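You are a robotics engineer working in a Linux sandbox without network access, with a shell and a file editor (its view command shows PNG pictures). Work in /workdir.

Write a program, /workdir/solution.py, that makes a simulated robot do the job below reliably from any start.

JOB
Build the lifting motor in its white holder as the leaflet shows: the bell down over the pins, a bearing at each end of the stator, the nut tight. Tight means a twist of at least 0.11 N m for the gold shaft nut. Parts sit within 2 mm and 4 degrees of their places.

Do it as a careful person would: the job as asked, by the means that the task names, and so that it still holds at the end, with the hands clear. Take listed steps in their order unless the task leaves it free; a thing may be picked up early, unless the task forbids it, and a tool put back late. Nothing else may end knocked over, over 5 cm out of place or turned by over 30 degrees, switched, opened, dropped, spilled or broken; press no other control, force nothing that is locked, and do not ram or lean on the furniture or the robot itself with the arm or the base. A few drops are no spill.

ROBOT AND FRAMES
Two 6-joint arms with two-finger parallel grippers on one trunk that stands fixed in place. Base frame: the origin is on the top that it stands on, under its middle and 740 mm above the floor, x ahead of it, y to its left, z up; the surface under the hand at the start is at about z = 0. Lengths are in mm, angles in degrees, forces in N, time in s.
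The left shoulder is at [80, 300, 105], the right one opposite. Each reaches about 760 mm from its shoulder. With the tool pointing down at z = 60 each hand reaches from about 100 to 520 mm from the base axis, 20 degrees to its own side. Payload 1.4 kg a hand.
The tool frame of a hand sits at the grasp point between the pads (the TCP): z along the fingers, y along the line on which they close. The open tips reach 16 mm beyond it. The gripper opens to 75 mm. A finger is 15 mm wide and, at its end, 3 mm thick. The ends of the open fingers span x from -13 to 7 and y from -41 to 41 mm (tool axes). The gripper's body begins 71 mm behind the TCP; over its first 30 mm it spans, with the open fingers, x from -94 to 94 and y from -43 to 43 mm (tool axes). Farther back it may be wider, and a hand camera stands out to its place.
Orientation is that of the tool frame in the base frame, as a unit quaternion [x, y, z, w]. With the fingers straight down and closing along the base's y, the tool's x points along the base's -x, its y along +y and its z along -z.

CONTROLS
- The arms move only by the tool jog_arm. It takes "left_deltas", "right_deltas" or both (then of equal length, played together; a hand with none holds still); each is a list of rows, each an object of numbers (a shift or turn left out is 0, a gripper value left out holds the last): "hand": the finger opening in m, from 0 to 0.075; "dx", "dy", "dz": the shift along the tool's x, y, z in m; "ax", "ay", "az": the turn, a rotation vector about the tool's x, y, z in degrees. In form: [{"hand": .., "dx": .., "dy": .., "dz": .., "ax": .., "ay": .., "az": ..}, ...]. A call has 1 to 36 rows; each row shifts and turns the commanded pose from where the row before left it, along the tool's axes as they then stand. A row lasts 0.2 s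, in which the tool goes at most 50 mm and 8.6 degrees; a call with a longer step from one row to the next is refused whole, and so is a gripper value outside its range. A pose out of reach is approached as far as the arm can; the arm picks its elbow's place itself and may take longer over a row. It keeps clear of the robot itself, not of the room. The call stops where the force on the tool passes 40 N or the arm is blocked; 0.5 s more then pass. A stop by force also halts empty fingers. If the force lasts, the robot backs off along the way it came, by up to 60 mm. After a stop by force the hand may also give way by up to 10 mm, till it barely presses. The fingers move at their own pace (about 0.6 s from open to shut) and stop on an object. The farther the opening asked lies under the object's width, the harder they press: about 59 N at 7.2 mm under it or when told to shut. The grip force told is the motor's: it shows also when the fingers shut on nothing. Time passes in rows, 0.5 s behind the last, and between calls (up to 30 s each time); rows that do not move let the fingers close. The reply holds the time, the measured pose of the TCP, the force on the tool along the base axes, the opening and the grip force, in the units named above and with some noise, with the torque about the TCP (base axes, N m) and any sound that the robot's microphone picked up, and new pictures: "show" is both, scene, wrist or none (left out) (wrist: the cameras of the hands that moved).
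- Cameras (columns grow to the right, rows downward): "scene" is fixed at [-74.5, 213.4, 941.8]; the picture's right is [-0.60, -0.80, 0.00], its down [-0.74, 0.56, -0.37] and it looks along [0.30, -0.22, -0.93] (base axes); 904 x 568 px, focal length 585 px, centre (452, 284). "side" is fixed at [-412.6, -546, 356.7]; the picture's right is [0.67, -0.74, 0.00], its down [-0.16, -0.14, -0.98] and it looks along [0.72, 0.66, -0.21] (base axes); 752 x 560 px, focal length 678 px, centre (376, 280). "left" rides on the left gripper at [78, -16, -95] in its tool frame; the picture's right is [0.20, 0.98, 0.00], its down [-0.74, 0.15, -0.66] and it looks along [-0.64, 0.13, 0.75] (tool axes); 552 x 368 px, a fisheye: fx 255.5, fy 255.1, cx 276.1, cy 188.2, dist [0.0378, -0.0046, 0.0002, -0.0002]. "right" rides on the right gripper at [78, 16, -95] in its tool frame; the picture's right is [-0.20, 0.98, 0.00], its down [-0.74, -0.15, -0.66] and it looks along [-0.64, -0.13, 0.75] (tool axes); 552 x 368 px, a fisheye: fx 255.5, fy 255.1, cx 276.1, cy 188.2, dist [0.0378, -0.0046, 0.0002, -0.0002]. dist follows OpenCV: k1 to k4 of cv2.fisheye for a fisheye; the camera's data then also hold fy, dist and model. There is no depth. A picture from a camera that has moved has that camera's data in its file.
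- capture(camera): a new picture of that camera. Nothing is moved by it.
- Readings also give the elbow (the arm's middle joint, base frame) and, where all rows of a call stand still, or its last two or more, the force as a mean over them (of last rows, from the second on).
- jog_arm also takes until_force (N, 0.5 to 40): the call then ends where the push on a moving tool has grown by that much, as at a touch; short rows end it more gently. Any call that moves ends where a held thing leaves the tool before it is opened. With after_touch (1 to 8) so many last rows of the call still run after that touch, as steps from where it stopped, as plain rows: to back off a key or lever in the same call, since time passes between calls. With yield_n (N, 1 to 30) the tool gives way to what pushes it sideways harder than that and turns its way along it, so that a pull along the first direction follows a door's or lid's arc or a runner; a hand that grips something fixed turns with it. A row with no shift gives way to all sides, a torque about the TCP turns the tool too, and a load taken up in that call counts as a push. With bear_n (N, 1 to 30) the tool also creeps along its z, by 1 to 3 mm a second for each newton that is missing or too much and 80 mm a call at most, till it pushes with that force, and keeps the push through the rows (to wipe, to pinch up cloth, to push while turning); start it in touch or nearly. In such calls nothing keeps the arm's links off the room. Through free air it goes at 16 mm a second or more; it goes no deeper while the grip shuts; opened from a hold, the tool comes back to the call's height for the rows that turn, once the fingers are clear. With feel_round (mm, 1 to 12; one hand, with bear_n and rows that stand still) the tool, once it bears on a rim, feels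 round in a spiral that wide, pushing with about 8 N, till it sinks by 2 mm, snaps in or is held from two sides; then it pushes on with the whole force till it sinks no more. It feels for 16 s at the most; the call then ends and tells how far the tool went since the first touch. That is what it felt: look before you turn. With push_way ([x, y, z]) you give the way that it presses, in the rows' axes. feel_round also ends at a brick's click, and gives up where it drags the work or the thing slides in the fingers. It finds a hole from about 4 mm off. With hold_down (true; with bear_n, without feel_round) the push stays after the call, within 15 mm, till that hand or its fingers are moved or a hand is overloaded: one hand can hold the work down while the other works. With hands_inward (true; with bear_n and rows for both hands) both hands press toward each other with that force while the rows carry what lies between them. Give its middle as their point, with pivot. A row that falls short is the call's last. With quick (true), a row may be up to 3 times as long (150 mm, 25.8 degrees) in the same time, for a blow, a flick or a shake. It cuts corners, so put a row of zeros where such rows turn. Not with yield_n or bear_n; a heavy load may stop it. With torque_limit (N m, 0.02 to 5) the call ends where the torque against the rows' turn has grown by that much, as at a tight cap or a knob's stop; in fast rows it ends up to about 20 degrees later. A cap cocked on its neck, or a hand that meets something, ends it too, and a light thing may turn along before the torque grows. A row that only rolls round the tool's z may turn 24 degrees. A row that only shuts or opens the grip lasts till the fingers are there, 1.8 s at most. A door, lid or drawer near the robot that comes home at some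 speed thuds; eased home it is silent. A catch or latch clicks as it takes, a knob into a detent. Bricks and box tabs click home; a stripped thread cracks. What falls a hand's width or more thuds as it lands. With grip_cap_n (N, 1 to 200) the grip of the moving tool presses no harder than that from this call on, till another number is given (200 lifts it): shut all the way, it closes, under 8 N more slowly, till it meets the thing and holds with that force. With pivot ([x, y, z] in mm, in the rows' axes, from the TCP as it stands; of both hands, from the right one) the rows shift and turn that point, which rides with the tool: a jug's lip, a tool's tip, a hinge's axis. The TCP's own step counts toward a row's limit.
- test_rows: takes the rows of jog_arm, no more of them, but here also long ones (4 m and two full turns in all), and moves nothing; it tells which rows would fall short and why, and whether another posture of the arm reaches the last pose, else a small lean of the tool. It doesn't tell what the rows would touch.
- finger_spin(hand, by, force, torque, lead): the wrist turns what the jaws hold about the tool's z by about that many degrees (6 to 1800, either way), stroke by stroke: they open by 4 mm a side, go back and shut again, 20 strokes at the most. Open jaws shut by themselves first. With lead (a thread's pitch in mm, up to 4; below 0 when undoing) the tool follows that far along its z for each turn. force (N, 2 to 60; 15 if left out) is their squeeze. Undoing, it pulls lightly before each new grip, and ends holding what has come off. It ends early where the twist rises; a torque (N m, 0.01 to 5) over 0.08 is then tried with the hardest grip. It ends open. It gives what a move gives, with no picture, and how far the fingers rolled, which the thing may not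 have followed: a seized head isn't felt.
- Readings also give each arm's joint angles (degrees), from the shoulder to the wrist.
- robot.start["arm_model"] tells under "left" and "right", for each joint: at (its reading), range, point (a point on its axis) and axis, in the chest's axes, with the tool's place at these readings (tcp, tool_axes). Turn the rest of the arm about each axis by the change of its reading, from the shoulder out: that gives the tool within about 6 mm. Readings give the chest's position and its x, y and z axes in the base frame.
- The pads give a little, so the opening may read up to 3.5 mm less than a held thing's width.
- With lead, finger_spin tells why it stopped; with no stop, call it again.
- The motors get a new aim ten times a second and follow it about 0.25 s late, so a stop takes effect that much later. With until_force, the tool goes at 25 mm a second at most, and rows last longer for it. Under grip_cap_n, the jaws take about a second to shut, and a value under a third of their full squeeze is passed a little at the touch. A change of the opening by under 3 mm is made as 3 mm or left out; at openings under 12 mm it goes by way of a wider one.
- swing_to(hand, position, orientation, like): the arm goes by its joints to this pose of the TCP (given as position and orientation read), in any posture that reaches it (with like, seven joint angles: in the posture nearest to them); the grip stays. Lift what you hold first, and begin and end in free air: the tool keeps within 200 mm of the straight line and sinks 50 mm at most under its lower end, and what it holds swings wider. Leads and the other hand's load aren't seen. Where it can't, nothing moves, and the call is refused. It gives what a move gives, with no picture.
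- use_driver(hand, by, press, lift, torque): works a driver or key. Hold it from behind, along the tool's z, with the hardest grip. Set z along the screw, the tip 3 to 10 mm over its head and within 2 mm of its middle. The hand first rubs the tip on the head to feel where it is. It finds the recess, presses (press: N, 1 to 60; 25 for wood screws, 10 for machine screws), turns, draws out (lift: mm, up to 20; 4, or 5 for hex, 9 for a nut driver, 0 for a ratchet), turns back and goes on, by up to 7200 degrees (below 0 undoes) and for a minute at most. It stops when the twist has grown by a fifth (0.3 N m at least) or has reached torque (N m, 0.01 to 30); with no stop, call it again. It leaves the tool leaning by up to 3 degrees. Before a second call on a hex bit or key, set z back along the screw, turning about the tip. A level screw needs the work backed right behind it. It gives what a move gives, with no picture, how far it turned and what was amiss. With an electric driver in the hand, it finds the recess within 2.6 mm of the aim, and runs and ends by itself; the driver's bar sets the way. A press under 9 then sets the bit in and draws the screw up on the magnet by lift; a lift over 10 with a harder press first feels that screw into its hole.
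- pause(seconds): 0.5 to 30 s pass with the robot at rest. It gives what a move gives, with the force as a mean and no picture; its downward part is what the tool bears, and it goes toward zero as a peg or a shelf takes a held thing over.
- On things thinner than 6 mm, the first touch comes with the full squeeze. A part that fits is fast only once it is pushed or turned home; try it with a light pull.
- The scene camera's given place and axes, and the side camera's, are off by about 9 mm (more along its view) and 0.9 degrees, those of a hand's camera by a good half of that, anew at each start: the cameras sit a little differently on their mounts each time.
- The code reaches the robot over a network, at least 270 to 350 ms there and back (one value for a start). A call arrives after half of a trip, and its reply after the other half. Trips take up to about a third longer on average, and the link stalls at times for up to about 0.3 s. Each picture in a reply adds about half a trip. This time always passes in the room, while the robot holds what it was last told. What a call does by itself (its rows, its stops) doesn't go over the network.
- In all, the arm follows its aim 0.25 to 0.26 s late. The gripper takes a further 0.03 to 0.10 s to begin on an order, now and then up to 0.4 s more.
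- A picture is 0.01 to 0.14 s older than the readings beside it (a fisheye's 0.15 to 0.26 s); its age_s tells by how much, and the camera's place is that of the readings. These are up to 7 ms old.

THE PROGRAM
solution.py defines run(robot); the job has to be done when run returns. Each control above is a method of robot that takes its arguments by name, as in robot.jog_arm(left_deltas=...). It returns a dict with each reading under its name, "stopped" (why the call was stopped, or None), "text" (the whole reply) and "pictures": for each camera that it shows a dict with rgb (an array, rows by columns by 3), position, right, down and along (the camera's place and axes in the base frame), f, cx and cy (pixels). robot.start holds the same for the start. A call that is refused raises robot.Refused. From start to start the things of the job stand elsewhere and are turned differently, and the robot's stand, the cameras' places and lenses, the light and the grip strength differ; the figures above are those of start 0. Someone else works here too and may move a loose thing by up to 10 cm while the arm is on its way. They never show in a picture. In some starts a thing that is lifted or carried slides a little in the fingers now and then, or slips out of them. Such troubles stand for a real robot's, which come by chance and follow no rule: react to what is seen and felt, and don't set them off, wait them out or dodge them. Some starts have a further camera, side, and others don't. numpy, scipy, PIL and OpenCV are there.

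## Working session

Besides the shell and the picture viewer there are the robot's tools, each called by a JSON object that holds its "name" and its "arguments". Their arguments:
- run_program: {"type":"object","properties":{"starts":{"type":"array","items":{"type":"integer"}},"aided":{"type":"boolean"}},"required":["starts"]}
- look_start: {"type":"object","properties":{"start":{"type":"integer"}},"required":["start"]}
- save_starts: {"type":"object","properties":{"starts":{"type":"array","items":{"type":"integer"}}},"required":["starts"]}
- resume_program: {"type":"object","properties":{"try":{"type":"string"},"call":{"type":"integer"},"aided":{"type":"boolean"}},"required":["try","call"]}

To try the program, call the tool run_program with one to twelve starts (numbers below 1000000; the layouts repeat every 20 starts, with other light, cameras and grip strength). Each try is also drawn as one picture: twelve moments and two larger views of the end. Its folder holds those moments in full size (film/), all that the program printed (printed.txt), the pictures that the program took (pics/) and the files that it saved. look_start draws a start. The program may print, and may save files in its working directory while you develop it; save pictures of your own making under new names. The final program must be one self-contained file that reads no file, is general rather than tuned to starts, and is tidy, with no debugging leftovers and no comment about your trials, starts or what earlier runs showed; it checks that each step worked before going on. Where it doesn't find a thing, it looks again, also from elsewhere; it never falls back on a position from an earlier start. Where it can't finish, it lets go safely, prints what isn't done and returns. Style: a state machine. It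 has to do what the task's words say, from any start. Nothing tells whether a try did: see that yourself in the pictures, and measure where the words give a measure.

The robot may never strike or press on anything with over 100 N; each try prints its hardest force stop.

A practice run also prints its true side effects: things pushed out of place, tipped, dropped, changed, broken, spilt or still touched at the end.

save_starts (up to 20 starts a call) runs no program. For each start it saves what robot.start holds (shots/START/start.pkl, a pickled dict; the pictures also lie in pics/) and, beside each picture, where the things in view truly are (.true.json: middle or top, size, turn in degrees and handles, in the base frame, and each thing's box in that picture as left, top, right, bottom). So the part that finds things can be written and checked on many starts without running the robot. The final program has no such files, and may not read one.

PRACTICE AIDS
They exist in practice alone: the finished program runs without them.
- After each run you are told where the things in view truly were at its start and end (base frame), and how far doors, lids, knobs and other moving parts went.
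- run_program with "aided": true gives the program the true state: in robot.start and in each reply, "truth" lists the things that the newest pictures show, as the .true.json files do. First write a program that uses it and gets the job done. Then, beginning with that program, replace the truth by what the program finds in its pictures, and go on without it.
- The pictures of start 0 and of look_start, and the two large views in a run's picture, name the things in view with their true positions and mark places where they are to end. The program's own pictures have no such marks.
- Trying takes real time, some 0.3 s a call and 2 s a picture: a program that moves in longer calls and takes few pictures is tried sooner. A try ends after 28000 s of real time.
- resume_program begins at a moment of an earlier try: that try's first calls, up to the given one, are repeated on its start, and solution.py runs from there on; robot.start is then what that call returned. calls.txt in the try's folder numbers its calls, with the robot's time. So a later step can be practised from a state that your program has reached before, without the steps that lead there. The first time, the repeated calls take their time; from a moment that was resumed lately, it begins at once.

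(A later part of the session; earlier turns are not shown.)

```bash
cd /workdir && cat src/d_arm.py src/e_hold.py
```

```text
# ---------------------------------------------------------------- an arm that calibrates itself

JOINTS = [0, 1, 3, 4, 5, 6]
# Unknowns of an arm: six joint offsets, shift of its foot, turn and shift of its camera.
SPREAD = np.array([0.6, 0.6, 1.0, 3, 2, 2, 20, 20, 4, 0.6, 0.6, 0.6, 5, 5, 7])
# Balls (x, y, z, radius) in the tool's axes round the fingers, the body, the wrist, the camera.
HAND = np.array([(-10, 0, -5, 42), (-45, 0, -75, 66), (-45, 0, -160, 50), (85, 0, -105, 35)], float)


class Arm:
    def __init__(self, link, side):
        self.link, self.side = link, side
        self.outward = 1 if side == "left" else -1
        start = link.robot.start
        model = start["arm_model"][side]
        chest = np.array(start["chest axes"], float).T
        self.axes = unit(np.array(model["axis"], float)[JOINTS]) @ chest.T
        self.points = np.array(model["point"])[JOINTS] @ chest.T + start["chest position"]
        self.zero = np.array(model["at"])[JOINTS]
        self.limits = np.array(model["range"])[JOINTS]
        self.rest = self.reading()
        camera = View(start["pictures"][side])
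        self.mount = self.rest[0].T @ camera.R, self.rest[0].T @ (camera.t - self.rest[1])
        self.errors = np.zeros(len(SPREAD))
        self.looks, self.view = [], camera
        self.finger_views = []
        self.hold = None
        self.rest_error = np.eye(3), np.zeros(3)

    # -- readings and model

    def reading(self):
        last = self.link.last
        return (Rotation.from_quat(last[self.side + "_orientation"]).as_matrix(),
                np.array(last[self.side + "_position"], float))

    def angles(self):
        return np.array(self.link.last[self.side + "_joint angles"])[JOINTS]

    def width(self):
        return self.link.last[self.side + "_gripper_width"]

    def force(self):
        last = self.link.last
        return np.array(last.get(self.side + "_mean force", last[self.side + "_ft_force"]))

    def twist(self):
        """The torque against a clockwise turn."""
        return self.link.last[self.side + "_ft_torque"][2]

    def foot(self):
        return at_height(self.points[0] - self.link.origin, 0)

    def chain(self, angles):
        """Joint axes, points on them and the tool's pose, as they are read at these angles."""
        R, t, axes, points = np.eye(3), np.zeros(3), [], []
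        for axis, point, Q in zip(self.axes, self.points, turn(self.axes * (angles - self.zero)[:, None])):
            axes.append(R @ axis)
            points.append(R @ point + t)
            R, t = R @ Q, t + R @ (point - Q @ point)
        return np.array(axes), np.array(points), (R @ self.rest[0], R @ self.rest[1] + t)

    def solve(self, pose, angles):
        """Joint angles at which the tool is read at this pose, and whether they get there."""
        for _ in range(25):
            axes, points, (R, p) = self.chain(angles)
            miss = np.r_[3 * turn_of(pose[0] @ R.T), pose[1] - p]
            if np.abs(miss).max() < 0.02:
                return wrap(angles), True
            J = np.vstack([3 * axes.T, np.radians(np.cross(axes, p - points)).T])
            step = np.linalg.solve(J.T @ J + 0.003 * np.eye(6), J.T @ miss)
            angles = angles + step * min(1.0, 20 / np.abs(step).max())
        return angles, False

    def bent(self, pose, axes, points, errors):
        """The true pose, in the work frame, of a pose that is read on this chain."""
        R, p = pose
        for Q, point in zip(turn(axes * errors[:6, None])[::-1], points[::-1]):
            R, p = Q @ R, point + Q @ (p - point)
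        return R, p + errors[6:9] - self.link.origin

    def true_mount(self, errors=None):
        errors = self.errors if errors is None else errors
        return self.mount[0] @ turn(errors[9:12]), self.mount[1] + self.mount[0] @ errors[12:]

    def true_pose(self, pose, angles):
        R, p = self.bent(pose, *self.chain(angles)[:2], self.errors)
        return self.rest_error[0] @ R, p + self.rest_error[1]

    def pose(self):
        """Best knowledge of the tool's true pose."""
        return self.true_pose(self.reading(), self.angles())

    def to_read(self, R, p, spare=0.0):
        """The reading that goes with a true pose; None if it is out of reach."""
        pose, angles = (R, p + self.link.origin), self.angles()
        for _ in range(4):
            angles, reached = self.solve(pose, angles)
            Rt, pt = self.true_pose(pose, angles)
            pose = R @ Rt.T @ pose[0], pose[1] + p - pt
        inside = (angles > self.limits[:, 0] + spare).all() and (angles < self.limits[:, 1] - spare).all()
        return pose if reached and inside else None

    # -- looking

    def look_misses(self, look, errors):
        R, p = self.bent(look["read"], look["axes"], look["points"], errors)
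        Rm, pm = self.true_mount(errors)
        return np.r_[turn_of(look["R"] @ (R @ Rm).T), look["t"] - (p + R @ pm)]

    def calibrate(self):
        looks = self.looks[:-12][::3] + self.looks[-12:]

        def misses(errors):
            rows = [look["weight"] @ self.look_misses(look, errors) for look in looks]
            rows += [finger_misses(seen, *self.true_mount(errors)) for seen in self.finger_views]
            return np.concatenate(rows + [errors / SPREAD])

        self.errors = least_squares(misses, self.errors, x_scale=SPREAD, max_nfev=6).x

    def look(self, picture=None):
        """A picture of the hand's camera with its true pose; the arm's model learns from it."""
        self.view = view = View(picture or self.link.picture(self.side), self.view.mat_colour)
        read = view.R @ self.mount[0].T, self.reading()[1]
        axes, points, _ = self.chain(self.angles())
        Rm, pm = self.true_mount()
        R, p = self.true_pose(read, self.angles())
        view.R, view.t = R @ Rm, p + R @ pm
        information = self.lock(view)
        view.locked = information is not None
        if not view.locked:
            view.R, view.t = R @ Rm, p + R @ pm
            view.tool = R, p
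            return view
        slack = np.diag([0.12, 0.12, 0.15, 0.5, 0.5, 0.5]) ** 2
        doubt = np.linalg.inv(information + 1e-4 * np.eye(6))
        look = dict(read=read, axes=axes, points=points, R=view.R, t=view.t,
                    weight=np.linalg.cholesky(np.linalg.inv(slack + doubt)).T)
        if self.looks and np.abs(points - self.looks[-1]["points"]).max() < 12:
            self.looks.pop()
        self.looks.append(look)
        self.calibrate()
        left = doubt @ np.linalg.solve(slack + doubt, self.look_misses(look, self.errors))
        view.R, view.t = turn(-left[:3]) @ view.R, view.t - left[3:]
        Rm, pm = self.true_mount()
        view.tool = view.R @ Rm.T, view.t - view.R @ Rm.T @ pm
        R, p = self.bent(self.reading(), axes, points, self.errors)
        self.rest_error = view.tool[0] @ R.T, view.tool[1] - p
        return view

    def lock(self, view):
        """Sets the view's pose by the mat; the first few views have to show the holder's ring, too."""
        view.hidden = self.link.leaflet.hides(view, MAT_POINTS)
        if len(self.looks) < 3:
            information = lock_from_holder(view, (70 if not self.looks else 25,) * 2, self.link.rng)
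            ring = fit_part(view, Seen(RING, np.zeros(3)), (2, 2, 0.1), 0.1)
            return information if ring.quality > 0.5 and apart(ring.foot, (0, 0)) < 1 else None
        R, t = view.R, view.t
        for searching in (False, True):
            view.R, view.t = R, t
            if searching:
                search_mat(view, at_height(t, 0), (1, 1, 1, 4, 4, 3), self.link.rng)
            count, share, information = lock_on_mat(view)
            log('        lock', searching, count, '%.2f %.1f %.1f' % (share, np.linalg.norm(view.t - t), np.linalg.norm(turn_of(view.R @ R.T))))  #D
            if count > 40 and share > 0.55 and np.linalg.norm(view.t - t) < 15:
                return information
        return None

    # -- finding a way

    def polar(self, R, p):
        """A pose as reach and bearing from the arm's foot, height, yaw from that bearing, lean."""
        bearing = heading(p - self.foot())
        return np.array([apart(p, self.foot()), bearing, p[2],
                         wrap(yaw_of(R) - bearing), np.degrees(np.arcsin(-R[2, 0]))])

    def from_polar(self, reach, bearing, z, yaw=0.0, lean=0.0):
        return attitude(bearing + yaw, lean), self.foot() + reach * toward(bearing) + z * UP

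    def room(self, R, p):
        """The hand's clearance from the leaflet, the trunk and the arm's own foot."""
        centres, radii = p + HAND[:, :3] @ R.T, HAND[:, 3]
        leaflet = self.link.leaflet.distance(centres) if self.link.leaflet else np.inf
        posts = [np.linalg.norm((centres - post)[:, :2], axis=1) - 50 for post in (-self.link.origin, self.foot())]
        return np.array([(distance - radii).min() for distance in (leaflet, *posts)])

    def crowding(self, poses):
        return max((np.clip((45, 25, 25) - self.room(*pose), 0, None) ** 2).sum() for pose in poses) / 100

    def way(self, end):
        """Poses along the least crowded of several arcs from here to a pose."""
        a, b = self.polar(*self.pose()), self.polar(*end)
        count = int(max(np.linalg.norm(end[1] - self.pose()[1]) / 50, abs(b - a)[3] / 20)) + 1
        arcs = [[self.from_polar(*(a + (b - a) * s - (inward * np.sin(np.pi * s), 0, 0, 0, 0)))
                 for s in np.arange(1, count) / count] + [end] for inward in (0, 40, -40, 80, 120)]
        return min(arcs, key=lambda arc: self.crowding(arc[:-1] or arc))

    def can_reach(self, poses):
        """Whether the hand gets to these poses in turn, with room and joint travel to spare."""
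        if any(self.room(*pose)[0] < 5 or self.to_read(*pose, spare=4) is None for pose in poses):
            return False
        R, p = poses[-1]
        around = [(R, p + 6 * toward(angle) - 4 * UP) for angle in (0, 90, 180, 270)]
        rows = self.rows(self.way(poses[0]) + poses[1:] + around, whole=True)
        return "short" not in self.link.call("test_rows", **{self.side + "_deltas": rows})["text"]

    # -- moving

    def rows(self, poses, pace=30.0, whole=False):
        """Rows that take the commanded pose as far as from the present reading through true poses."""
        rows, start = [], self.reading()
        for pose in poses:
            end = self.to_read(*pose)
            if end is None:
                if pose is poses[-1] and not whole:
                    raise Trouble(f"the {self.side} hand can't reach {np.round(pose[1])}")
                continue
            spin, shift = turn_of(start[0].T @ end[0]), end[1] - start[1]
            n = 1 if whole else int(max(np.linalg.norm(shift) / pace, np.linalg.norm(spin) / 7)) + 1
            rows += [row((start[0] @ turn(spin * i / n)).T @ shift / n, spin / n) for i in range(n)]
            start = end
        return rows

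    def jog(self, rows, look=False, **options):
        """Plays rows; with look, it returns a view from where they end."""
        rows = rows + [{}] * 2 * look
        for first in range(0, len(rows), 36):
            last = look and first + 36 >= len(rows)
            reply = self.link.call("jog_arm", **{self.side + "_deltas": rows[first:first + 36]},
                                   **options, **({"show": "wrist"} if last else {}))
            if self.hold and self.hold.lost():
                raise Trouble(f"the {self.hold.kind.name} slipped out of the fingers")
            if reply["stopped"]:
                if "until_force" in options or ("torque_limit" in options and "torque" in reply["stopped"]):
                    break
                raise Trouble(f"the {self.side} hand was {reply['stopped']}")
        return self.look(reply["pictures"].get(self.side)) if look else reply

    def move(self, R, p, pace=15.0, look=False):
        """Goes straight to a true pose."""
        return self.jog(self.rows([(R, p)], pace), look)

    def travel(self, R, p, look=False):
        return self.jog(self.rows(self.way((R, p))), look)

    def shift(self, vector, pace=4.0, look=False, **options):
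        """Moves the commanded pose, whether or not the tool can follow."""
        n = int(np.linalg.norm(vector) / pace) + 1
        return self.jog([row(vector @ self.pose()[0] / n)] * n, look, **options)

    def settle(self, R, p, within=0.6):
        """Works against the joints' friction till the tool rests at a pose."""
        for _ in range(12):
            Rn, pn = self.pose()
            if self.force()[2] > 16:
                raise Trouble(f"the {self.side} hand bears on something")
            miss, spin = p - pn, turn_of(R @ Rn.T)
            if np.hypot(*miss[:2]) < within and abs(miss[2]) < 0.5 + within and np.linalg.norm(spin) < 1:
                return
            log('        settle', miss, spin, self.angles(), self.force())  #D
            gain = 1.0 if np.linalg.norm(miss) > 6 else 0.7
            self.move(turn(gain * spin) @ Rn, pn + gain * miss)
        if np.linalg.norm(p - self.pose()[1]) > 4:
            raise Trouble(f"the {self.side} hand doesn't get to {np.round(p)}")

    def rise(self, z):
        """Goes straight up to a height."""
        for _ in range(2):
            if self.pose()[1][2] < z - 4:
                self.shift((z + 1 - self.pose()[1][2]) * UP, 6)

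    def stir(self, radius):
        """Moves the commanded pose twice round a small level circle."""
        step = np.radians(30) * radius
        self.jog([row(step * toward(angle) @ self.pose()[0]) for angle in range(0, 720, 30)])

    def open(self, width):
        before, width = self.width(), min(width, 75.0)
        if abs(before - width) > 2:
            self.jog([{"hand": width / 1000}])
            if self.width() < width - 5:
                self.jog([{"hand": before / 1000}])
                raise Trouble(f"the {self.side} hand's fingers don't open")

    def lead(self):
        """How far the command may lie beyond a touch for a light push: a long arm is softer."""
        return float(np.clip(6 * (apart(self.pose()[1], self.foot()) / 400) ** 2, 3.5, 7))


def row(shift, spin=(0, 0, 0)):
    return dict(zip(("dx", "dy", "dz", "ax", "ay", "az"), map(float, (*np.divide(shift, 1000), *spin))))


class Trouble(Exception):
    """A step did not work."""


class Link:
    """The robot, its newest readings, and the work frame's place in the base frame."""

    def __init__(self, robot):
        self.robot, self.last = robot, robot.start
        self.origin, self.leaflet = np.zeros(3), None
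        self.rng = np.random.default_rng(0)
        self.calls = 0  #D

    def call(self, name, **arguments):
        self.calls += 1  #D
        try:
            reply = getattr(self.robot, name)(**arguments)
        except self.robot.Refused as refusal:
            raise Trouble(f"{name} was refused: {refusal}") from refusal
        if "left_position" in reply:
            self.last = reply
        return reply

    def picture(self, camera):
        return self.call("capture", camera=camera)["pictures"][camera]


# ---------------------------------------------------------------- a part in the fingers

PAD = np.array([0.0, 0.0, 11.0])   # the point of the pads, in the tool's axes, that grips
PAD_TO_TIP = 4.0


def grip_pose(part, yaw, lean, above=0.0):
    """The tool's pose that grips a standing part, or that far above it."""
    R, pad = attitude(yaw, lean), part.foot + part.axis * (part.kind.tips + PAD_TO_TIP)
    return R, at_height(pad, max(pad[2], 1.5 + 0.1 * abs(lean) + PAD_TO_TIP) + above) - R @ PAD


class Hold:
    """Where a gripped part sits, in the axes of the hand's camera."""

    def __init__(self, arm, view, part, lean):
        self.arm, self.kind, self.lean, self.width = arm, part.kind, lean, arm.width()
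        self.note(view, part)
        self.biases = []    # how far a free fit lies from the part while it sits still

    def note(self, view, part):
        self.foot, self.axis = (part.foot - view.t) @ view.R, part.axis @ view.R

    def lost(self):
        return self.arm.width() < self.width - 4

    def watch(self, view):
        """The part as this view shows it; a slide in the fingers is noted."""
        expected = Seen(self.kind, view.t + view.R @ self.foot, view.R @ self.axis)
        still = fit_part(view, expected, (1, 1, 0.02), 0.02)
        moved = np.linalg.norm(still.foot - expected.foot)
        sits_still = moved < 0.7 and still.quality > 0.45
        start = expected if sits_still else slide_to_edges(view, expected, 14, view.tool[0].T[::2])
        free = fit_part(view, start, (4, 0.3, 8), (0.3, 4, 0.3), view.tool[0], expected)
        log('     watch', expected.foot, expected.axis[:2] * 57.3, 'still %.2f %.2f' % (moved, still.quality), 'slid', (free.middle() - expected.middle()) @ view.tool[0], (np.cross(expected.axis, free.axis) @ view.tool[0] * 57.3)[1].round(1), '%.2f' % free.quality, self.arm.force(), self.arm.width())  #D
        keep('watch', self.arm, view, expected=expected.__dict__ | {'kind': self.kind.name})  #D
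        if sits_still:
            self.biases.append((free.middle() - expected.middle()) @ view.R)
            return expected
        free.foot -= view.R @ np.median(self.biases or [np.zeros(3)], 0)
        if free.quality > max(0.45, still.quality + 0.04) and np.linalg.norm(free.foot - expected.foot) > 1.2:
            log('     SLID')  #D
            self.note(view, free)
            return free
        if max(still.quality, free.quality) < 0.25:
            raise Trouble(f"the {self.kind.name} doesn't show upright in the fingers")
        return expected

    def part(self):
        """Where the part is now."""
        (R, p), (Rm, pm) = self.arm.pose(), self.arm.true_mount()
        return Seen(self.kind, p + R @ (pm + Rm @ self.foot), R @ Rm @ self.axis)

    def upright_lean(self):
        """The hand's lean at which the part stands upright."""
        x, _, z = self.arm.true_mount()[0] @ self.axis
        return np.degrees(np.arctan2(-x, -z))

    def pose_for(self, yaw, foot):
        """The tool's pose that holds the part upright with its foot there."""
        Rm, pm = self.arm.true_mount()
        R = attitude(yaw, self.lean)
        R = tip_over(R @ Rm @ self.axis).T @ R
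        return R, foot - R @ (pm + Rm @ self.foot)
```

```bash
cd /workdir && cat src/a_geom.py src/b_mat.py src/c_stray.py
```

```text
from itertools import chain

import cv2
import numpy as np
from scipy.optimize import least_squares
from scipy.spatial.transform import Rotation

UP = np.array([0.0, 0.0, 1.0])


# ---------------------------------------------------------------- geometry

def turn(vector):
    """Rotation matrix of a rotation vector in degrees."""
    return Rotation.from_rotvec(np.radians(vector)).as_matrix()


def turn_of(matrix):
    """Rotation vector, in degrees, of a rotation matrix."""
    return np.degrees(Rotation.from_matrix(matrix).as_rotvec())


def attitude(yaw, lean=0.0):
    """Tool axes: fingers down, camera looking toward yaw, fingers leaning that way."""
    return turn([0, 0, yaw]) @ turn([0, -lean, 0]) @ np.diag([-1.0, 1.0, -1.0])


def heading(vector):
    return float(np.degrees(np.arctan2(vector[1], vector[0])))


def yaw_of(R):
    return heading(np.cross(R[:, 1], UP))


def toward(yaw):
    return np.array([np.cos(np.radians(yaw)), np.sin(np.radians(yaw)), 0.0])


def wrap(angle, period=360.0):
    return (angle + period / 2) % period - period / 2


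def unit(v):
    return v / np.maximum(np.linalg.norm(v, axis=-1, keepdims=True), 1e-9)


def at_height(point, z):
    return np.array([point[0], point[1], z], float)


def apart(a, b):
    """Distance in the plane of the table."""
    return float(np.hypot(a[0] - b[0], a[1] - b[1]))


class View:
    """A picture with its lens and its camera's pose (axes R, place t)."""

    def __init__(self, picture, mat_colour=140.0):
        self.rgb = np.asarray(picture["rgb"])
        u, _, v = np.linalg.svd(np.column_stack([picture[k] for k in ("right", "down", "along")]))
        self.R, self.t = u @ v, np.array(picture["position"], float)
        self.focal = np.array([picture["f"], picture.get("fy", picture["f"])])
        self.centre = np.array([picture["cx"] - 0.4, picture["cy"] - 0.15])
        self.dist = picture.get("dist")
        self.grey = np.log(self.rgb.astype(np.float32).mean(2) + 8)
        self.mat_colour, self.colour = mat_colour, (self.rgb / mat_colour).astype(np.float32)
        self.hidden = np.False_     # which of the mat's points are known not to show

    def balance(self, pixels):
        """Scales the colours so that these pixels, which show the grey mat, come to 1."""
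        shades = sample(self.rgb.astype(np.float32), pixels)
        tint = np.median(shades / (shades.mean(1, keepdims=True) + 1e-6), 0)
        self.mat_colour = tint * np.median(shades.mean(1))
        self.colour = (self.rgb / self.mat_colour).astype(np.float32)

    def _bend(self, angle):
        k, a = self.dist, angle * angle
        return 1 + a * (k[0] + a * (k[1] + a * (k[2] + a * k[3])))

    def lens(self, x):
        """Pixels of points given in the camera's axes."""
        if self.dist is None:
            return x[..., :2] / np.maximum(x[..., 2:], 1e-3) * self.focal + self.centre
        r = np.hypot(x[..., 0], x[..., 1]) + 1e-12
        angle = np.arctan2(r, x[..., 2])
        return x[..., :2] * (angle * self._bend(angle) / r)[..., None] * self.focal + self.centre

    def project(self, points):
        return self.lens((np.asarray(points, float) - self.t) @ self.R)

    def rays(self, pixels):
        x = (np.asarray(pixels, float) - self.centre) / self.focal
        if self.dist is None:
            return unit(np.concatenate([x, np.ones_like(x[..., :1])], -1)) @ self.R.T
        angle = r = np.linalg.norm(x, axis=-1, keepdims=True) + 1e-12
        for _ in range(6):
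            angle = r / self._bend(angle)
        return np.concatenate([x * np.sin(angle) / r, np.cos(angle)], -1) @ self.R.T

    def hit(self, pixels, z):
        """Where the rays of these pixels meet the level z."""
        rays = self.rays(pixels)
        return self.t + rays * (z - self.t[2]) / np.minimum(rays[..., 2:], -1e-3)

    def inside(self, pixels, margin=5):
        height, width = self.rgb.shape[:2]
        u, v = pixels[..., 0], pixels[..., 1]
        ok = (u > margin) & (u < width - 1 - margin) & (v > margin) & (v < height - 1 - margin)
        if self.dist is not None:
            ok &= np.linalg.norm(pixels - self.centre, axis=-1) < 0.51 * width - margin
        return ok

    def from_above(self, image, middle, half, step, z):
        """The level z as a map; rows run along x and columns along y."""
        xs, ys = (m + np.arange(-h, h + step / 2, step) for m, h in zip(middle, half))
        grid = np.stack(np.broadcast_arrays(xs[:, None], ys[None, :], float(z)), -1)
        return sample(image, self.project(grid)), grid


def sample(image, pixels, kind=cv2.INTER_LINEAR):
    """The image's values at pixels of any array shape."""
    flat = pixels.reshape(-1, 2).astype(np.float32)
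    padded = np.resize(flat, (-(-len(flat) // 1024), 1024, 2))
    out = cv2.remap(image, padded, None, kind, borderMode=cv2.BORDER_REPLICATE)
    return out.reshape((-1,) + image.shape[2:])[:len(flat)].reshape(pixels.shape[:-1] + image.shape[2:])


def profiles(image, pixels, along, reach, half):
    """Cuts across a curve in half-pixel steps, each averaged along the curve."""
    normal = np.stack([-along[:, 1], along[:, 0]], 1)
    steps = np.arange(-reach, reach + 0.01, 0.5)
    slide = np.linspace(-1, 1, 5)[None, :, None] * (along * np.reshape(half, (-1, 1)))[:, None]
    grid = (pixels[:, None] + normal[:, None] * steps[None, :, None])[:, :, None] + slide[:, None]
    return sample(image, grid, cv2.INTER_CUBIC).mean(2), steps, normal


def peaks(response, steps):
    """Place, height and index of each row's highest response."""
    k = np.clip(response.argmax(1), 1, response.shape[1] - 2)
    a, b, c = (response[np.arange(len(k)), k + d] for d in (-1, 0, 1))
    return steps[k] + 0.5 * np.clip(0.5 * (a - c) / np.minimum(a - 2 * b + c, -1e-9), -1, 1), b, k


# ---------------------------------------------------------------- the mat as a ruler
# All places are in the work frame: origin on the table under the holder's middle, axes
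# along the mat's lines.

MAT_X = np.array([-54.7, -25, 25, 75, 125, 174.8]) - 0.3
MAT_Y = np.r_[-254.7, -235:316:50] - 1.4
PLATE_HALF, PLATE_TOP = 45.0, 8.0


def mat_lines():
    rows = [(x, y, 0, 0, 1, 0) for x in MAT_X for y in range(-250, 311, 10)]
    rows += [(x, y, 0, 1, 0, 0) for y in MAT_Y for x in range(-50, 171, 10)]
    rows = np.array([r for r in rows if max(abs(r[0]), abs(r[1])) > PLATE_HALF + 5], float)
    return rows[:, :3], rows[:, 3:]


MAT_POINTS, MAT_WAYS = mat_lines()
SQUARE = np.array([turn([0, 0, a]) @ (1, s, 0) for a in (0, 90, 180, 270) for s in np.linspace(-0.9, 0.9, 10)])


def find_lines(view, reach):
    """Points of the mat's lines and where they show, within reach pixels of where expected."""
    pixels = view.project(MAT_POINTS)
    near = np.linalg.norm(MAT_POINTS - view.t, axis=1) < 1.9 * view.focal[0]
    keep = view.inside(pixels) & (near | (view.dist is None)) & ~view.hidden
    points, pixels = MAT_POINTS[keep], pixels[keep]
    if len(points) < 10:
        return points[:0], pixels[:0], pixels[:0]
    along = view.project(points + MAT_WAYS[keep]) - pixels
    half = np.clip(5 * np.linalg.norm(along, axis=1), 2, 9)
    cut, steps, normal = profiles(view.grey, pixels, unit(along), reach + 3, half)
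    left, middle, right = cut[:, :-10], cut[:, 5:-5], cut[:, 10:]
    offset, height, k = peaks(middle - (left + right) / 2, steps[5:-5])
    each = np.arange(len(k))
    good = ((height > 0.012) & (np.abs(left - right)[each, k] < 1.2 * height + 0.01)
            & (np.abs(offset) < reach) & (middle[each, k] > np.log(45)))
    return points[good], (pixels + normal * offset[:, None])[good], normal[good]


def lock_on_mat(view, reaches=(8, 4, 2, 2)):
    """Moves the view's pose onto the mat's lines.

    Returns the count and the share of line points that fit, and the pose's information
    matrix (turn about the work axes in degrees, then shift in mm).
    """
    R0, t0, x = view.R, view.t, np.zeros(6)
    loose = np.array([3.0, 3.0, 3.0, 15.0, 15.0, 15.0])
    for reach in reaches:
        points, seen, normal = find_lines(view, reach)
        if len(points) < 20:
            view.R, view.t = R0, t0
            return 0, 0.0, np.zeros((6, 6))

        def misses(v):
            view.R, view.t = turn(v[:3]) @ R0, t0 + v[3:]
            return np.r_[((view.project(points) - seen) * normal).sum(1), 0.2 * v / loose]

        fit = least_squares(misses, x, loss="cauchy", f_scale=max(0.2, reach / 8), max_nfev=20)
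        x = fit.x
        errors = misses(x)[:-6]
    fits = np.abs(errors) < 0.5
    if fits.sum() > 20:
        view.balance(seen[fits] + 3 * normal[fits])
    return int(fits.sum()), float(fits.mean()), fit.jac[:-6].T @ fit.jac[:-6] / 0.3 ** 2


def search_mat(view, pivot, spread, rng):
    """Rough random search for the pose at which the mat's lines lie on bright ridges and
    the holder's plate on a white square."""
    grey = cv2.GaussianBlur(view.grey, (0, 0), 0.8)
    ridges = np.clip(grey - cv2.morphologyEx(grey, cv2.MORPH_OPEN, np.ones((5, 5))), 0, 0.08) * (grey > np.log(45))
    white = np.log(view.rgb.min(2).astype(np.float32) + 30)
    pixel = np.linalg.norm(view.t) / view.focal[0]
    mean, spread = np.zeros(6), np.array(spread, float)
    for blur in (5, 4, 3, 2.5, 2, 1.5, 1.2, 1):
        tries = np.vstack([mean, mean + rng.normal(size=(400, 6)) * spread])
        Q = turn(tries[:, :3])
        places = pivot + Q @ (view.t - pivot) + tries[:, 3:]

        def shown(image, points):
            pixels = view.lens((points[None] - places[:, None]) @ (Q @ view.R))
            return sample(image, pixels) * view.inside(pixels)

        lines = cv2.GaussianBlur(ridges, (0, 0), blur) - cv2.GaussianBlur(ridges, (0, 0), 3 * blur)
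        plate = cv2.GaussianBlur(white, (0, 0), blur / 1.5)
        inner, outer = (shown(plate, SQUARE * (PLATE_HALF + way * blur * pixel) + PLATE_TOP * UP) for way in (-1, 1))
        score = (shown(lines, MAT_POINTS) * ~view.hidden).sum(1) + 0.2 * np.clip(inner - outer, 0, 0.4).sum(1)
        order = np.argsort(-score)
        mean, spread = tries[order[:8]].mean(0), 0.7 * tries[order[:20]].std(0) + 0.25 * spread
    Q = turn(mean[:3])
    view.R, view.t = Q @ view.R, pivot + Q @ (view.t - pivot) + mean[3:]


def find_holder(view, middle, half):
    """Place and match of the white square on the darker mat, in the view's present frame."""
    white = view.rgb.min(2).astype(np.float32)
    top, grid = view.from_above(white, middle, (half[0] + 60, half[1] + 60), 2, PLATE_TOP)
    side = np.abs(np.arange(-60, 61, 2))
    square = (np.maximum(side[:, None], side[None, :]) < PLATE_HALF).astype(np.float32)
    match = cv2.matchTemplate(top, cv2.GaussianBlur(square, (0, 0), 1), cv2.TM_CCOEFF_NORMED)
    row, column = np.unravel_index(match.argmax(), match.shape)
    return at_height(grid[row + 30, column + 30], 0), float(match.max())


def lock_from_holder(view, half, rng):
    """Finds the holder near the work frame's origin, then the mat round it."""
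    place, match = find_holder(view, (0, 0), half)
    if match < 0.45:
        return None
    R0, t0, best = view.R, view.t - place, None
    spread = (2.5, 2.5, 2.5, 2, 2, 5) if view.dist is not None else (1, 1, 1, 2, 2, 12)
    for _ in range(4):
        view.R, view.t = R0, t0
        search_mat(view, PLATE_TOP * UP, spread, rng)
        count, share, information = lock_on_mat(view)
        if best is None or count > best[0]:
            best = count, share, information, view.R, view.t
        if share > 0.75:
            break
    view.R, view.t = best[3:]
    on_holder = apart(find_holder(view, (0, 0), (20, 20))[0], (0, 0)) < 8
    return best[2] if best[0] > 80 and best[1] > 0.5 and on_holder else None


# ---------------------------------------------------------------- parts that have fallen

# How well a surface goes with a pixel that is plain, red, gold, blue, green or black.
REDDISH, SPOKES, STEEL = (-1, 1, 0, -1, -1, -0.8), (-0.2, 0.6, 0, -1, -1, 0), (0.1, -0.4, 0, -1, -1, 0.15)
GOLDEN, WINDING, SEAL = (-1, -1, 1, -1, -1, -0.6), (-0.6, -0.3, 1.5, -1, 0, 0.1), (-0.5, -1, -1, 1.5, -1, -0.3)
TEETH, BLACK = (-0.4, -1, 0.2, -1, 1.5, 0.1), (-0.8, -1, -0.3, -1, -0.5, 0.5)
# A part's rings and tubes, each as (radii, heights, look).
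SURFACES = {
    BELL: [(29, (0, 24.5), REDDISH), ((26.5, 29), 24.5, REDDISH), ((0, 9), 0, REDDISH), ((9, 25), 0, SPOKES),
           ((25, 29), 0, REDDISH), (25.2, (4, 24), STEEL), (4, (4, 48), STEEL)],
    STATOR: [(24.8, (3, 13), TEETH), (23, (0, 17), WINDING), ((14, 24), 15, WINDING), ((14, 24), 1, WINDING),
             (22.4, (20, 31), BLACK), ((0, 22.4), 31, BLACK), ((0, 22.4), 20, BLACK), ((0, 14), 0, BLACK)],
    NUT: [(13.3, (7, 16), GOLDEN), ((4, 13.3), 16, GOLDEN), ((4, 13.3), 7, GOLDEN), (7, (0, 7), GOLDEN)],
    BEARING: [(11, (0, 7), STEEL), ((5.8, 9.5), 7, SEAL), ((5.8, 9.5), 0, SEAL)]}


def newcomers(before, now, kind, middle, half):
    """Places, best first, where a patch of a part's colour shows that an earlier view hasn't."""
    (old, _), (new, grid) = (view.from_above(view.colour, middle, half, 2, kind.radius / 2) for view in (before, now))
    changed = np.abs(np.log((new + 0.2) / (old + 0.2))).max(-1) > 0.3
    mask = changed & colour_mask(new, kind) & now.inside(now.project(grid))
    score = cv2.GaussianBlur(mask.astype(np.float32), (0, 0), kind.radius / 4)
    best = (score == cv2.dilate(score, np.ones((int(kind.radius),) * 2))) & (score > 0.15)
    log('   newcomers', grid[best], score[best])  #D
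    return [at_height(place, 0) for place in grid[best][np.argsort(-score[best])]]


def hues(colour, kind):
    """The class of each colour: plain, red, gold, blue, green or black."""
    r, g, b = np.moveaxis(colour, -1, 0)
    gold = colour_mask(colour, NUT) if kind is NUT else (r > 1.4 * b + 0.08) & (r > g) & (g < 0.8)
    return np.select([(r > 1.7 * g) & (r > 0.25) & (g < 1.4 * b + 0.03), gold, colour_mask(colour, BEARING),
                      (g > 1.08 * r + 0.01) & (g > 1.06 * b + 0.01), r + g + b < 1.4], [1, 2, 3, 4, 5], 0)


def lowest(kind, feet, axes):
    """Height of a part's lowest point, for each pose."""
    rims = np.array([(np.max(radius), height) for radius, z, _ in SURFACES[kind] for height in np.atleast_1d(z)])
    up = axes[..., 2:]
    return feet[..., 2] + (rims[:, 1] * up - rims[:, 0] * np.sqrt(1.0001 - up ** 2)).min(-1)


def trace(kind, eye, rays, feet, axes):
    """For trial poses of a part, the surface that each ray meets first; -1 where it meets none."""
    offset, axes = (eye - feet).astype(np.float32), axes.astype(np.float32)
    height, climb = (offset * axes).sum(1, keepdims=True), axes @ rays.T + 1e-6
    a, b = 1.0001 - climb ** 2, offset @ rays.T - height * climb
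    nearest = -b / a
    miss = (offset ** 2).sum(1, keepdims=True) - height ** 2 + b * nearest    # squared, from the axis
    first, met = np.full(climb.shape, np.inf, np.float32), np.full(climb.shape, -1)
    for k, (radius, z, _) in enumerate(SURFACES[kind]):
        if np.isscalar(z):
            t = (z - height) / climb
            off = miss + a * (t - nearest) ** 2
            hits = [(t, (off > radius[0] ** 2) & (off < radius[1] ** 2))]
        else:
            half = np.sqrt(np.maximum(radius ** 2 - miss, 0) / a)
            hits = [(t, (half > 0) & (np.abs(height - sum(z) / 2 + t * climb) < (z[1] - z[0]) / 2))
                    for t in (nearest - half, nearest + half)]
        for t, hit in hits:
            hit &= t < first
            first[hit], met[hit] = t[hit], k
    return met


def fit_stray(views, kind, place, play, rng):
    """A part that lies any way up within play mm of a place, from the colours in several views."""
    looks = np.array([look for _, _, look in SURFACES[kind]] + [[0] * 6])

    def scorer(middle, half, step):
        sights = []
        for view in views:
            scale = view.focal[0] / np.linalg.norm(middle - view.t)
            pixels = view.project(middle) + scale * np.mgrid[-half:half:step, -half:half:step].reshape(2, -1).T
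            pixels = pixels[view.inside(pixels, 2)]
            colour = sample(cv2.GaussianBlur(view.colour, (0, 0), 0.7), pixels)
            sights.append((view.t, view.rays(pixels).astype(np.float32), hues(colour, kind)))

        def score(middles, axes):
            met = [(trace(kind, eye, rays, middles - axes * kind.top / 2, axes), hue) for eye, rays, hue in sights]
            return sum(looks[m, hue].sum(1) for m, hue in met), sum(looks.max(1)[m].sum(1) for m, _ in met)

        return score

    def climb(score, middles, axes, spread, keep):
        """Each pose gives way to the best of its near variants; the best poses are kept."""
        shifts, tips = rng.normal(size=(2, len(middles), 30, 3)) * np.minimum(np.arange(30), 1)[:, None]
        middles, axes = middles[:, None] + spread * kind.radius * shifts, unit(axes[:, None] + 1.5 * spread * tips)
        middles[..., 2] -= np.minimum(lowest(kind, middles - axes * kind.top / 2, axes) + 2, 0)
        scores = np.array([score(*trials)[0] for trials in zip(middles, axes)])
        order = np.argsort(-scores.max(1))[:keep]
        return middles[order, scores[order].argmax(1)], axes[order, scores[order].argmax(1)]

    score = scorer(at_height(place, 25), play + kind.radius + 20, kind.radius / 5)
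    middles = at_height(place, 30) + rng.uniform(-1, 1, (200, 3)) * (play, play, 25)
    poses = middles, unit(rng.normal(size=(200, 3)))
    for spread, keep in ((0.3, 70), (0.2, 40), (0.15, 24), (0.1, 16), (0.08, 12)):
        poses = climb(score, *poses, spread, keep)
    score = scorer(poses[0][0], 1.7 * kind.radius, kind.radius / 13)
    poses = np.tile(poses[0], (2, 1)), np.vstack([poses[1], -poses[1]])
    for spread, keep in ((0.08, 24), (0.06, 16), (0.05, 10), (0.04, 6), (0.03, 4), (0.02, 2), (0.015, 1), (0.01, 1)):
        poses = climb(score, *poses, spread, keep)
    got, most = score(*poses)
    return Seen(kind, poses[0][0] - poses[1][0] * kind.top / 2, poses[1][0], float(got[0] / (most[0] + 1)))
```

```bash
cd /workdir && cat src/c_parts.py; cat build.sh exp_drop.py src/dev.py src/z_wrap.py; grep -nE "stray|pick_up|take|set_down|put_down|hunt|state" runs/022_start13/log.txt | head -30
```

```text
# ---------------------------------------------------------------- recognising the parts

BRIGHT, BLUE = np.full(3, 1 / 3), np.array([-0.5, -0.5, 1.0])
RED, GOLD = np.array([1.0, -0.5, -0.5]), np.array([0.5, 0.5, -1.3])
PALE = np.array([0.0, 0.5, 0.5])
ROUND, FAR, NEAR = (-174, 174), (100, 260), (-70, 70)


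class Kind:
    """A round part: its size, how it is gripped and the circles that show on it.

    A circle is (radius, height over the part's foot, the colour that grows outward across
    it, the arc that shows in degrees from the side that faces the camera).
    """

    def __init__(self, name, radius, opening, coloured, top, tips, circles):
        self.name, self.radius, self.opening = name, radius, opening
        self.coloured, self.top, self.tips, self.circles = coloured, top, tips, circles


BELL = Kind("bell", radius=29.0, opening=70.0, coloured=4.0, top=24.0, tips=11.0, circles=[
    (29.15, 24.55, -RED, FAR), (28.65, 0.85, -RED, NEAR),
    (26.95, 23.4, RED, ROUND), (25.15, 22.85, PALE, ROUND)])
BEARING = Kind("bearing", radius=11.0, opening=28.0, coloured=7.0, top=7.0, tips=1.5, circles=[
    (9.5, 6.83, -BLUE, ROUND), (5.78, 6.83, BLUE, ROUND)])
STATOR = Kind("stator", radius=22.4, opening=58.0, coloured=17.0, top=31.0, tips=21.0, circles=[
    (22.4, 31.05, BRIGHT, FAR), (23.28, 14.85, -RED, NEAR), (11.1, 30.1, BRIGHT, ROUND)])
NUT = Kind("nut", radius=13.3, opening=37.0, coloured=9.0, top=16.0, tips=6.0, circles=[
    (13.1, 15.6, -GOLD, FAR), (4.1, 16.0, GOLD, ROUND),
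    (13.28, 6.9, -GOLD, (35, 85)), (13.28, 6.9, -GOLD, (-85, -35))])
RING = Kind("holder", radius=36.0, opening=0.0, coloured=15.0, top=15.0, tips=0.0, circles=[
    (36.05, 15.03, -BRIGHT, ROUND), (29.2, 13.45, BRIGHT, ROUND)])


class Seen:
    """A part's foot, its axis, and the share of its outline that fits the picture."""

    def __init__(self, kind, foot, axis=UP, quality=0.0):
        self.kind, self.foot, self.axis, self.quality = kind, np.array(foot, float), axis, quality

    def tilt(self):
        return float(np.degrees(np.arccos(np.clip(self.axis[2], -1, 1))))

    def axes(self):
        return tip_over(self.axis)

    def middle(self):
        return self.foot + self.axis * self.kind.top


def tip_over(axis):
    """The shortest turn that takes the vertical to this axis."""
    return turn(unit(np.cross(UP, axis)) * np.degrees(np.arccos(np.clip(axis[2], -1, 1))))


def circle_samples(radius, z, colour, arc, facing, spacing=1.5, middle=(0, 0)):
    count = int(np.clip(np.radians(arc[1] - arc[0]) * radius / spacing, 8, 40))
    a = np.radians(facing + np.linspace(*arc, count))
    points = np.c_[middle[0] + radius * np.cos(a), middle[1] + radius * np.sin(a), np.full(count, z)]
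    return points, np.c_[-np.sin(a), np.cos(a), 0 * a], np.tile(colour, (count, 1))


def outline(view, seen, screws=False):
    """Points, ways and colours of the edges that a part shows to a camera, in its own axes."""
    facing = heading((view.t - seen.foot) @ seen.axes())
    pieces = [circle_samples(*circle, facing) for circle in seen.kind.circles]
    if screws and seen.kind is STATOR:
        first = phase(view, seen, BRIGHT, (16, 17, 18, 19), STATOR.top, 4)[0]
        pieces += [circle_samples(2.6, STATOR.top, -BRIGHT, ROUND, 0, 1.3, 17.5 * toward(first + a))
                   for a in (0, 90, 180, 270)]
    return [np.concatenate(column) for column in zip(*pieces)]


def phase(view, seen, colour, radii, z, count):
    """Direction and strength of a pattern that repeats count times round a part's axis."""
    a = np.radians(np.arange(0, 360, 3))
    ring = np.concatenate([np.c_[r * np.cos(a), r * np.sin(a), 0 * a + z] for r in radii])
    values = sample(view.colour, view.project(seen.foot + ring @ seen.axes().T)) @ colour
    wave = (values * np.exp(1j * count * np.tile(a, len(radii)))).mean()
    return float(np.degrees(np.angle(wave)) / count), float(abs(wave))


def find_edges(image, pixels, along, colours, reach):
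    """Which edge samples show within reach pixels, where they show, and their normals."""
    cut, steps, normal = profiles(image, pixels, along, reach + 0.5, 0.8)
    rise = np.einsum("nsc,nc->ns", cut[:, 2:] - cut[:, :-2], colours)
    offset, height, _ = peaks(rise, steps[1:-1])
    return (height > 0.025) & (np.abs(offset) < reach - 0.3), pixels + normal * offset[:, None], normal


def edge_score(view, pixels, along, colours, blur):
    """How well the picture has these edges; pixels has a leading axis of trial placings."""
    normal = np.stack([-along[..., 1], along[..., 0]], -1)
    image = cv2.GaussianBlur(view.colour, (0, 0), blur)
    rise = sample(image, pixels + blur * normal) - sample(image, pixels - blur * normal)
    return np.clip((rise * colours).sum(-1), -0.1, 0.2).mean(-1)


def slide_to_edges(view, seen, span, plane=np.eye(3)[:2]):
    """Shifts a part in a plane, by up to span mm, to where its outline fits the picture best."""
    points, ways, colours = outline(view, seen)
    points, ways = points @ seen.axes().T, ways @ seen.axes().T
    foot = seen.foot
    for half, step, blur in ((span, 1.0, 1.5), (1.0, 0.5, 0.8)):
        shifts = np.arange(-np.ceil(half), half + 0.5, step)
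        feet = foot + np.stack(np.meshgrid(shifts, shifts), -1).reshape(-1, 2) @ plane
        along = unit(view.project(foot + points + 0.1 * ways) - view.project(foot + points))
        foot = feet[edge_score(view, view.project(feet[:, None] + points), along, colours, blur).argmax()]
    return Seen(seen.kind, foot, seen.axis)


def fit_part(view, seen, play, tilt_play, frame=np.eye(3), about=None, reaches=(3, 2, 1.5)):
    """Fits a part's pose to the picture's edges.

    It is expected as about (else as seen), give or take play mm along the frame's axes and
    tilt_play degrees round them.
    """
    about = about or seen
    spread = np.r_[np.broadcast_to(play, 3), np.broadcast_to(tilt_play, 3), 0.7]
    start = tip_over(about.axis)

    def pose(x):
        axes = turn(frame @ x[3:6]) @ start
        return about.middle() + frame @ x[:3] - axes[:, 2] * seen.kind.top, axes

    x = np.r_[(seen.middle() - about.middle()) @ frame, np.degrees(np.cross(about.axis, seen.axis)) @ frame, 0]
    for stage, reach in enumerate(reaches):
        foot, axes = pose(x)
        now = Seen(seen.kind, foot, axes[:, 2])
        points, ways, colours = outline(view, now, screws=stage > 0)
        points, ways = (v @ now.axes().T @ axes for v in (points, ways))
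        pixels = view.project(foot + points @ axes.T)
        along = unit(view.project(foot + (points + 0.1 * ways) @ axes.T) - pixels)
        found, edges, normal = find_edges(view.colour, pixels, along, colours, reach)
        found &= view.inside(pixels, 3)
        glare = colours[:, 2] * (seen.kind is BEARING)   # shining steel narrows the blue seal

        def offsets(v):
            foot, axes = pose(v)
            return ((view.project(foot + points @ axes.T) - edges) * normal).sum(1) + v[6] * glare

        def misses(v):
            off = offsets(v)[found]
            return np.r_[np.sign(off) * np.sqrt(np.log1p((off / 0.4) ** 2)) * 0.6, v / spread]

        x = least_squares(misses, x, x_scale=np.minimum(spread, 1), max_nfev=12).x
    foot, axes = pose(x)
    return Seen(seen.kind, foot, axes[:, 2], float((found & (np.abs(offsets(x)) < 0.7)).mean()))


def colour_mask(colour, kind):
    r, g, b = np.moveaxis(colour, -1, 0)
    if kind is BELL:
        return (r > 1.9 * g) & (r > 1.9 * b) & (r > 0.3)
    if kind is BEARING:
        return (b > 1.3 * r) & (b > 1.2 * g) & (b > 0.4)
    if kind is NUT:
        return (b < 0.47 * r) & (b < 0.62 * g) & (g > 0.5 * r) & (r > 0.45)
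    return colour.mean(-1) < 0.5


def proposals(view, kind, middle, half, level, count):
    """Places, best first, where a patch of the part's colour and size lies alone."""
    reach = int(kind.radius * 1.7 / 1.5) + 3
    distance = 1.5 * np.hypot(*np.mgrid[-reach:reach + 1, -reach:reach + 1])
    disc, patch = distance < kind.radius, (distance < kind.radius / 2).astype(np.uint8)
    around = (distance > kind.radius * 1.25) & (distance < 1.5 * reach)
    mask = 1.0
    for z in (kind.coloured, kind.top):
        colour, grid = view.from_above(view.colour, middle, half, 1.5, level + z)
        shows = colour_mask(colour, kind) & view.inside(view.project(grid), 2)
        mask = mask * cv2.morphologyEx(shows.astype(np.uint8), cv2.MORPH_CLOSE, patch)
    score = cv2.filter2D(mask, -1, disc / disc.sum() - 1.3 * around / around.sum()).astype(np.float32)
    best = (score == cv2.dilate(score, np.ones((reach, reach)))) & (score > 0.15)
    places = []
    for place in grid[best][np.argsort(-score[best])]:
        if len(places) < count and all(apart(place, other) > kind.radius for other in places):
            places.append(at_height(place, level))
    return places


def find_parts(view, kind, middle, half, level, count=6):
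    """Upright parts of a kind that may stand at this level round a place, best first."""
    found = []
    for place in proposals(view, kind, middle, half, level, count):
        guess = Seen(kind, place)
        fits = [fit_part(view, seen, (5, 5, 0.1), 0.3) for seen in (guess, slide_to_edges(view, guess, kind.radius / 3.5))]
        found.append(max(fits, key=lambda seen: seen.quality))
    return sorted(found, key=lambda seen: -seen.quality)


def spoke_angle(view, bell):
    """Direction of one of the bell's six spokes, and how clearly they show."""
    return phase(view, bell, RED, (12, 14, 16, 18, 20), 4.0, 6)


class Leaflet:
    """The slanted sheet behind the holder: its drawings aren't parts, and it is in the way."""

    HALF, LENGTH, SLOPE = 210.0, 310.0, np.radians(59.0)

    def __init__(self, view):
        paper = np.clip((view.colour[..., 2] - 0.9) / 0.4, 0, 1)
        rim = np.array([(0, y, 0) for y in np.linspace(-200, 200, 24)]
                       + [(s, y, 0) for s in np.linspace(10, 200, 9) for y in (-self.HALF, self.HALF)])
        inward = np.where(rim[:, :1] == 0, [1, 0, 0], -np.sign(rim) * [0, 1, 0])
        slant = turn([0, -np.degrees(self.SLOPE), 0])
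        best = np.array([190.0, 0.0, 0.0])
        for spans, steps, blur in (((135, 300, 28), (6, 10, 2), 2.5), ((8, 14, 3), (2, 2, 1), 1.0)):
            image = cv2.GaussianBlur(paper, (0, 0), blur)
            xs, ys, yaws = (b + np.arange(-h, h + 0.1, d) for b, h, d in zip(best, spans, steps))
            feet = np.stack(np.meshgrid(xs, ys, [0.0]), -1).reshape(-1, 1, 3)
            scores = []
            for yaw in yaws:
                inner, outer = (view.project(feet + (rim + way * 3 * blur * inward) @ (turn([0, 0, yaw]) @ slant).T)
                                for way in (1, -1))
                scores.append(((sample(image, inner) - sample(image, outer)) * view.inside(outer)).mean(1))
            k, n = np.unravel_index(np.argmax(scores), np.shape(scores))
            best, self.score = np.r_[feet[n, 0, :2], yaws[k]], float(np.max(scores))
        self.foot, self.axes = at_height(best, 0), turn([0, 0, best[2]]) @ slant

    def distance(self, points):
        """How far points lie from the sheet and its prop."""
        local = (points - self.foot) @ self.axes
        return np.linalg.norm(local - np.clip(local, (0, -self.HALF, -150), (self.LENGTH, self.HALF, 0)), axis=-1)

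    def hides(self, view, points):
        eye, aim = ((p - self.foot) @ self.axes for p in (view.t, points))
        up, across, _ = (eye + (aim - eye) * eye[2] / (eye[2] - aim[..., 2:])).T
        return (aim[..., 2] < 0) & (eye[2] > 0) & (up > -5) & (up < self.LENGTH + 10) & (abs(across) < self.HALF + 5)


# ---------------------------------------------------------------- the fingers

# A finger's outline in the tool's axes; y counts outward from its pad.
FINGER_EDGE = np.array([[-17.75, 0, 0], [-4.67, 0, 13.82], [5.89, 0, 13.83],
                        [5.89, 2.77, 13.83], [6.12, 4.68, 2.0]])


def finger_outline(width, side):
    corners = FINGER_EDGE.copy()
    corners[:, 1] = side * (width / 2 + corners[:, 1])
    shares = [np.linspace(0.15, 0.85, 8)] * 2 + [np.array([0.35, 0.5, 0.65]), np.linspace(0.15, 0.85, 8)]
    pieces = [(a + (b - a) * s[:, None], np.tile(side * unit(b - a), (len(s), 1)))
              for a, b, s in zip(corners[:-1], corners[1:], shares)]
    return [np.concatenate(column) for column in zip(*pieces)]


def find_fingers(views, mount, width):
    """The open fingers' edges in a hand camera, from pictures with different backgrounds."""
    view = views[0]
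    image = np.mean([v.colour for v in views], 0).astype(np.float32)
    shifts = np.stack(np.meshgrid(*[np.arange(-30.0, 31)] * 2), -1).reshape(-1, 1, 2)
    blurred = cv2.GaussianBlur(image, (0, 0), 1.2) @ BRIGHT.astype(np.float32)
    found = []
    for side in (-1, 1):
        points, ways = finger_outline(width, side)
        pixels = view.lens((points - mount[1]) @ mount[0])
        along = unit(view.lens((points + 0.1 * ways - mount[1]) @ mount[0]) - pixels)
        step = 1.5 * np.stack([-along[:, 1], along[:, 0]], 1)
        fall = sample(blurred, pixels + shifts - step) - sample(blurred, pixels + shifts + step)
        pixels = pixels + shifts[np.clip(fall, -0.1, 0.4).mean(1).argmax()]
        ok, edges, normal = find_edges(image, pixels, along, np.tile(-BRIGHT, (len(points), 1)), 2.5)
        if ok.mean() < 0.7:
            return None
        found.append((points[ok], edges[ok], normal[ok]))
    return (view.lens, *[np.concatenate(column) for column in zip(*found)])


def finger_misses(fingers, R, t):
    lens, points, edges, normal = fingers
    off = ((lens((points - t) @ R) - edges) * normal).sum(1)
    return np.sign(off) * np.sqrt(np.log1p((off / 0.6) ** 2))

#!/bin/bash
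# build.sh dev [extra] | final
cd /workdir
if [ "$1" = final ]; then cat src/[a-y]_*.py | grep -v '#D$' > solution.py; else cat src/[a-y]_*.py src/dev.py src/z_wrap.py $2 > solution.py; fi
python3 -m py_compile solution.py

# experiment: parts fall from the fingers near the holder
DROP_STEPS, LAST, OFFSETS = (0, 2), 3, [0, 6, 12, 16, 20, 25, 30, 40]
_carry = Job.carry
DROPPED = set()
def carry(self):
    if self.done not in DROP_STEPS or self.done in DROPPED: return _carry(self)
    DROPPED.add(self.done)
    rng = np.random.default_rng(int(self.link.robot.start['pictures']['scene']['rgb'].sum()) + self.done)
    off = rng.choice(OFFSETS) * toward(rng.uniform(0, 360))
    axis = self.axis; self.axis = axis + off
    try: _carry(self)
    finally: self.axis = axis
    arm = self.arm; log('INJECT', arm.hold.kind.name, off, arm.hold.part().foot)
    w = arm.width(); hold, arm.hold = arm.hold, None
    arm.jog([{"hand": (w + 9) / 1000}, {}, {}]); arm.hold = hold
    keep('drop', arm, arm.look())
    arm.jog([{"hand": (w - 12) / 1000}])
Job.carry = carry
_check = Job.check
def check(self):
    s = _check(self)
    return self.clear if self.done == LAST else s
Job.check = check

# ---- development only
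import pickle, os, sys, time, traceback
np.set_printoptions(precision=2, suppress=True, linewidth=200)
LOG = open('log.txt', 'w', buffering=1) if os.path.exists('.link') else sys.stdout
KEEP = []
def log(*a): print(*a, file=LOG)
def keep(tag, arm, view, **k):
    KEEP.append(dict(tag=tag, side=arm.side if arm else None, view=dict(view.__dict__, grey=None, colour=None), last={a: b for a, b in arm.link.last.items() if a not in ('pictures', 'text')} if arm else None,
                     origin=arm.link.origin if arm else None, mount=arm.true_mount() if arm else None, nominal=arm.mount if arm else None, **k))
def dump(): pickle.dump(KEEP, open('keep.pkl', 'wb'))
def truth(link, name):
    T = [t for t in link.robot.start['truth'] if t['name'] == name]
    return [np.array(t['centre']) - true_origin(link.robot.start['truth']) for t in T]
def true_origin(T):
    for t in T:
        if t['name'] == 'spring clamp': return np.array([t['centre'][0] - 297, t['centre'][1] - 499, 0])
        if t['name'] == 'silver thumb nut': return np.array([t['centre'][0] + 30, t['centre'][1] + 535, 0])


_run = run
def run(robot):
    try: _run(robot)
    except Exception: traceback.print_exc(); log(traceback.format_exc())
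    dump()
46: 104.1 hunt 54
50:   stray [116.  -2.   0.] [106.27 -10.04  35.79] 135.71845579655263 67.85762023568635 0.8483118841204028
51: 119.7 pick_up 59
57: 127.5 hunt 62
61:   stray [116.  -2.   0.] [105.86 -10.05  35.81] 135.35796672411738 68.24331075162854 0.838352500668628
62: 142.3 pick_up 66
68: 150.1 hunt 69
72:   stray [116.  -2.   0.] [106.42 -10.21  35.79] 135.7766991785596 71.26725320220217 0.8439712508045484
73: 164.3 pick_up 73
79: 172.1 hunt 76
83:   stray [116.  -2.   0.] [106.44 -10.14  36.16] 135.31777970334866 70.70275059776563 0.838435922225803
84: 186.7 pick_up 80
90: 194.6 hunt 83
94:   stray [116.  -2.   0.] [106.3  -10.32  35.83] 135.57393537991987 69.6223017187409 0.8313039746821862
95: 208.7 pick_up 87
101: 216.4 hunt 90
105:   stray [116.  -2.   0.] [106.   -10.11  35.8 ] 135.6032012135244 68.78054791809679 0.8507230016663979
106: 230.9 pick_up 94
112: 238.9 hunt 97
116:   stray [116.  -2.   0.] [106.94 -10.22  36.28] 135.8434850847319 71.92326538031612 0.8402826855123675
117: 252.8 pick_up 101
123: 260.6 hunt 104
127:   stray [116.  -2.   0.] [106.16 -10.17  35.82] 135.18116967317465 68.91009971671126 0.8427045491514397
128: 274.5 pick_up 108
```

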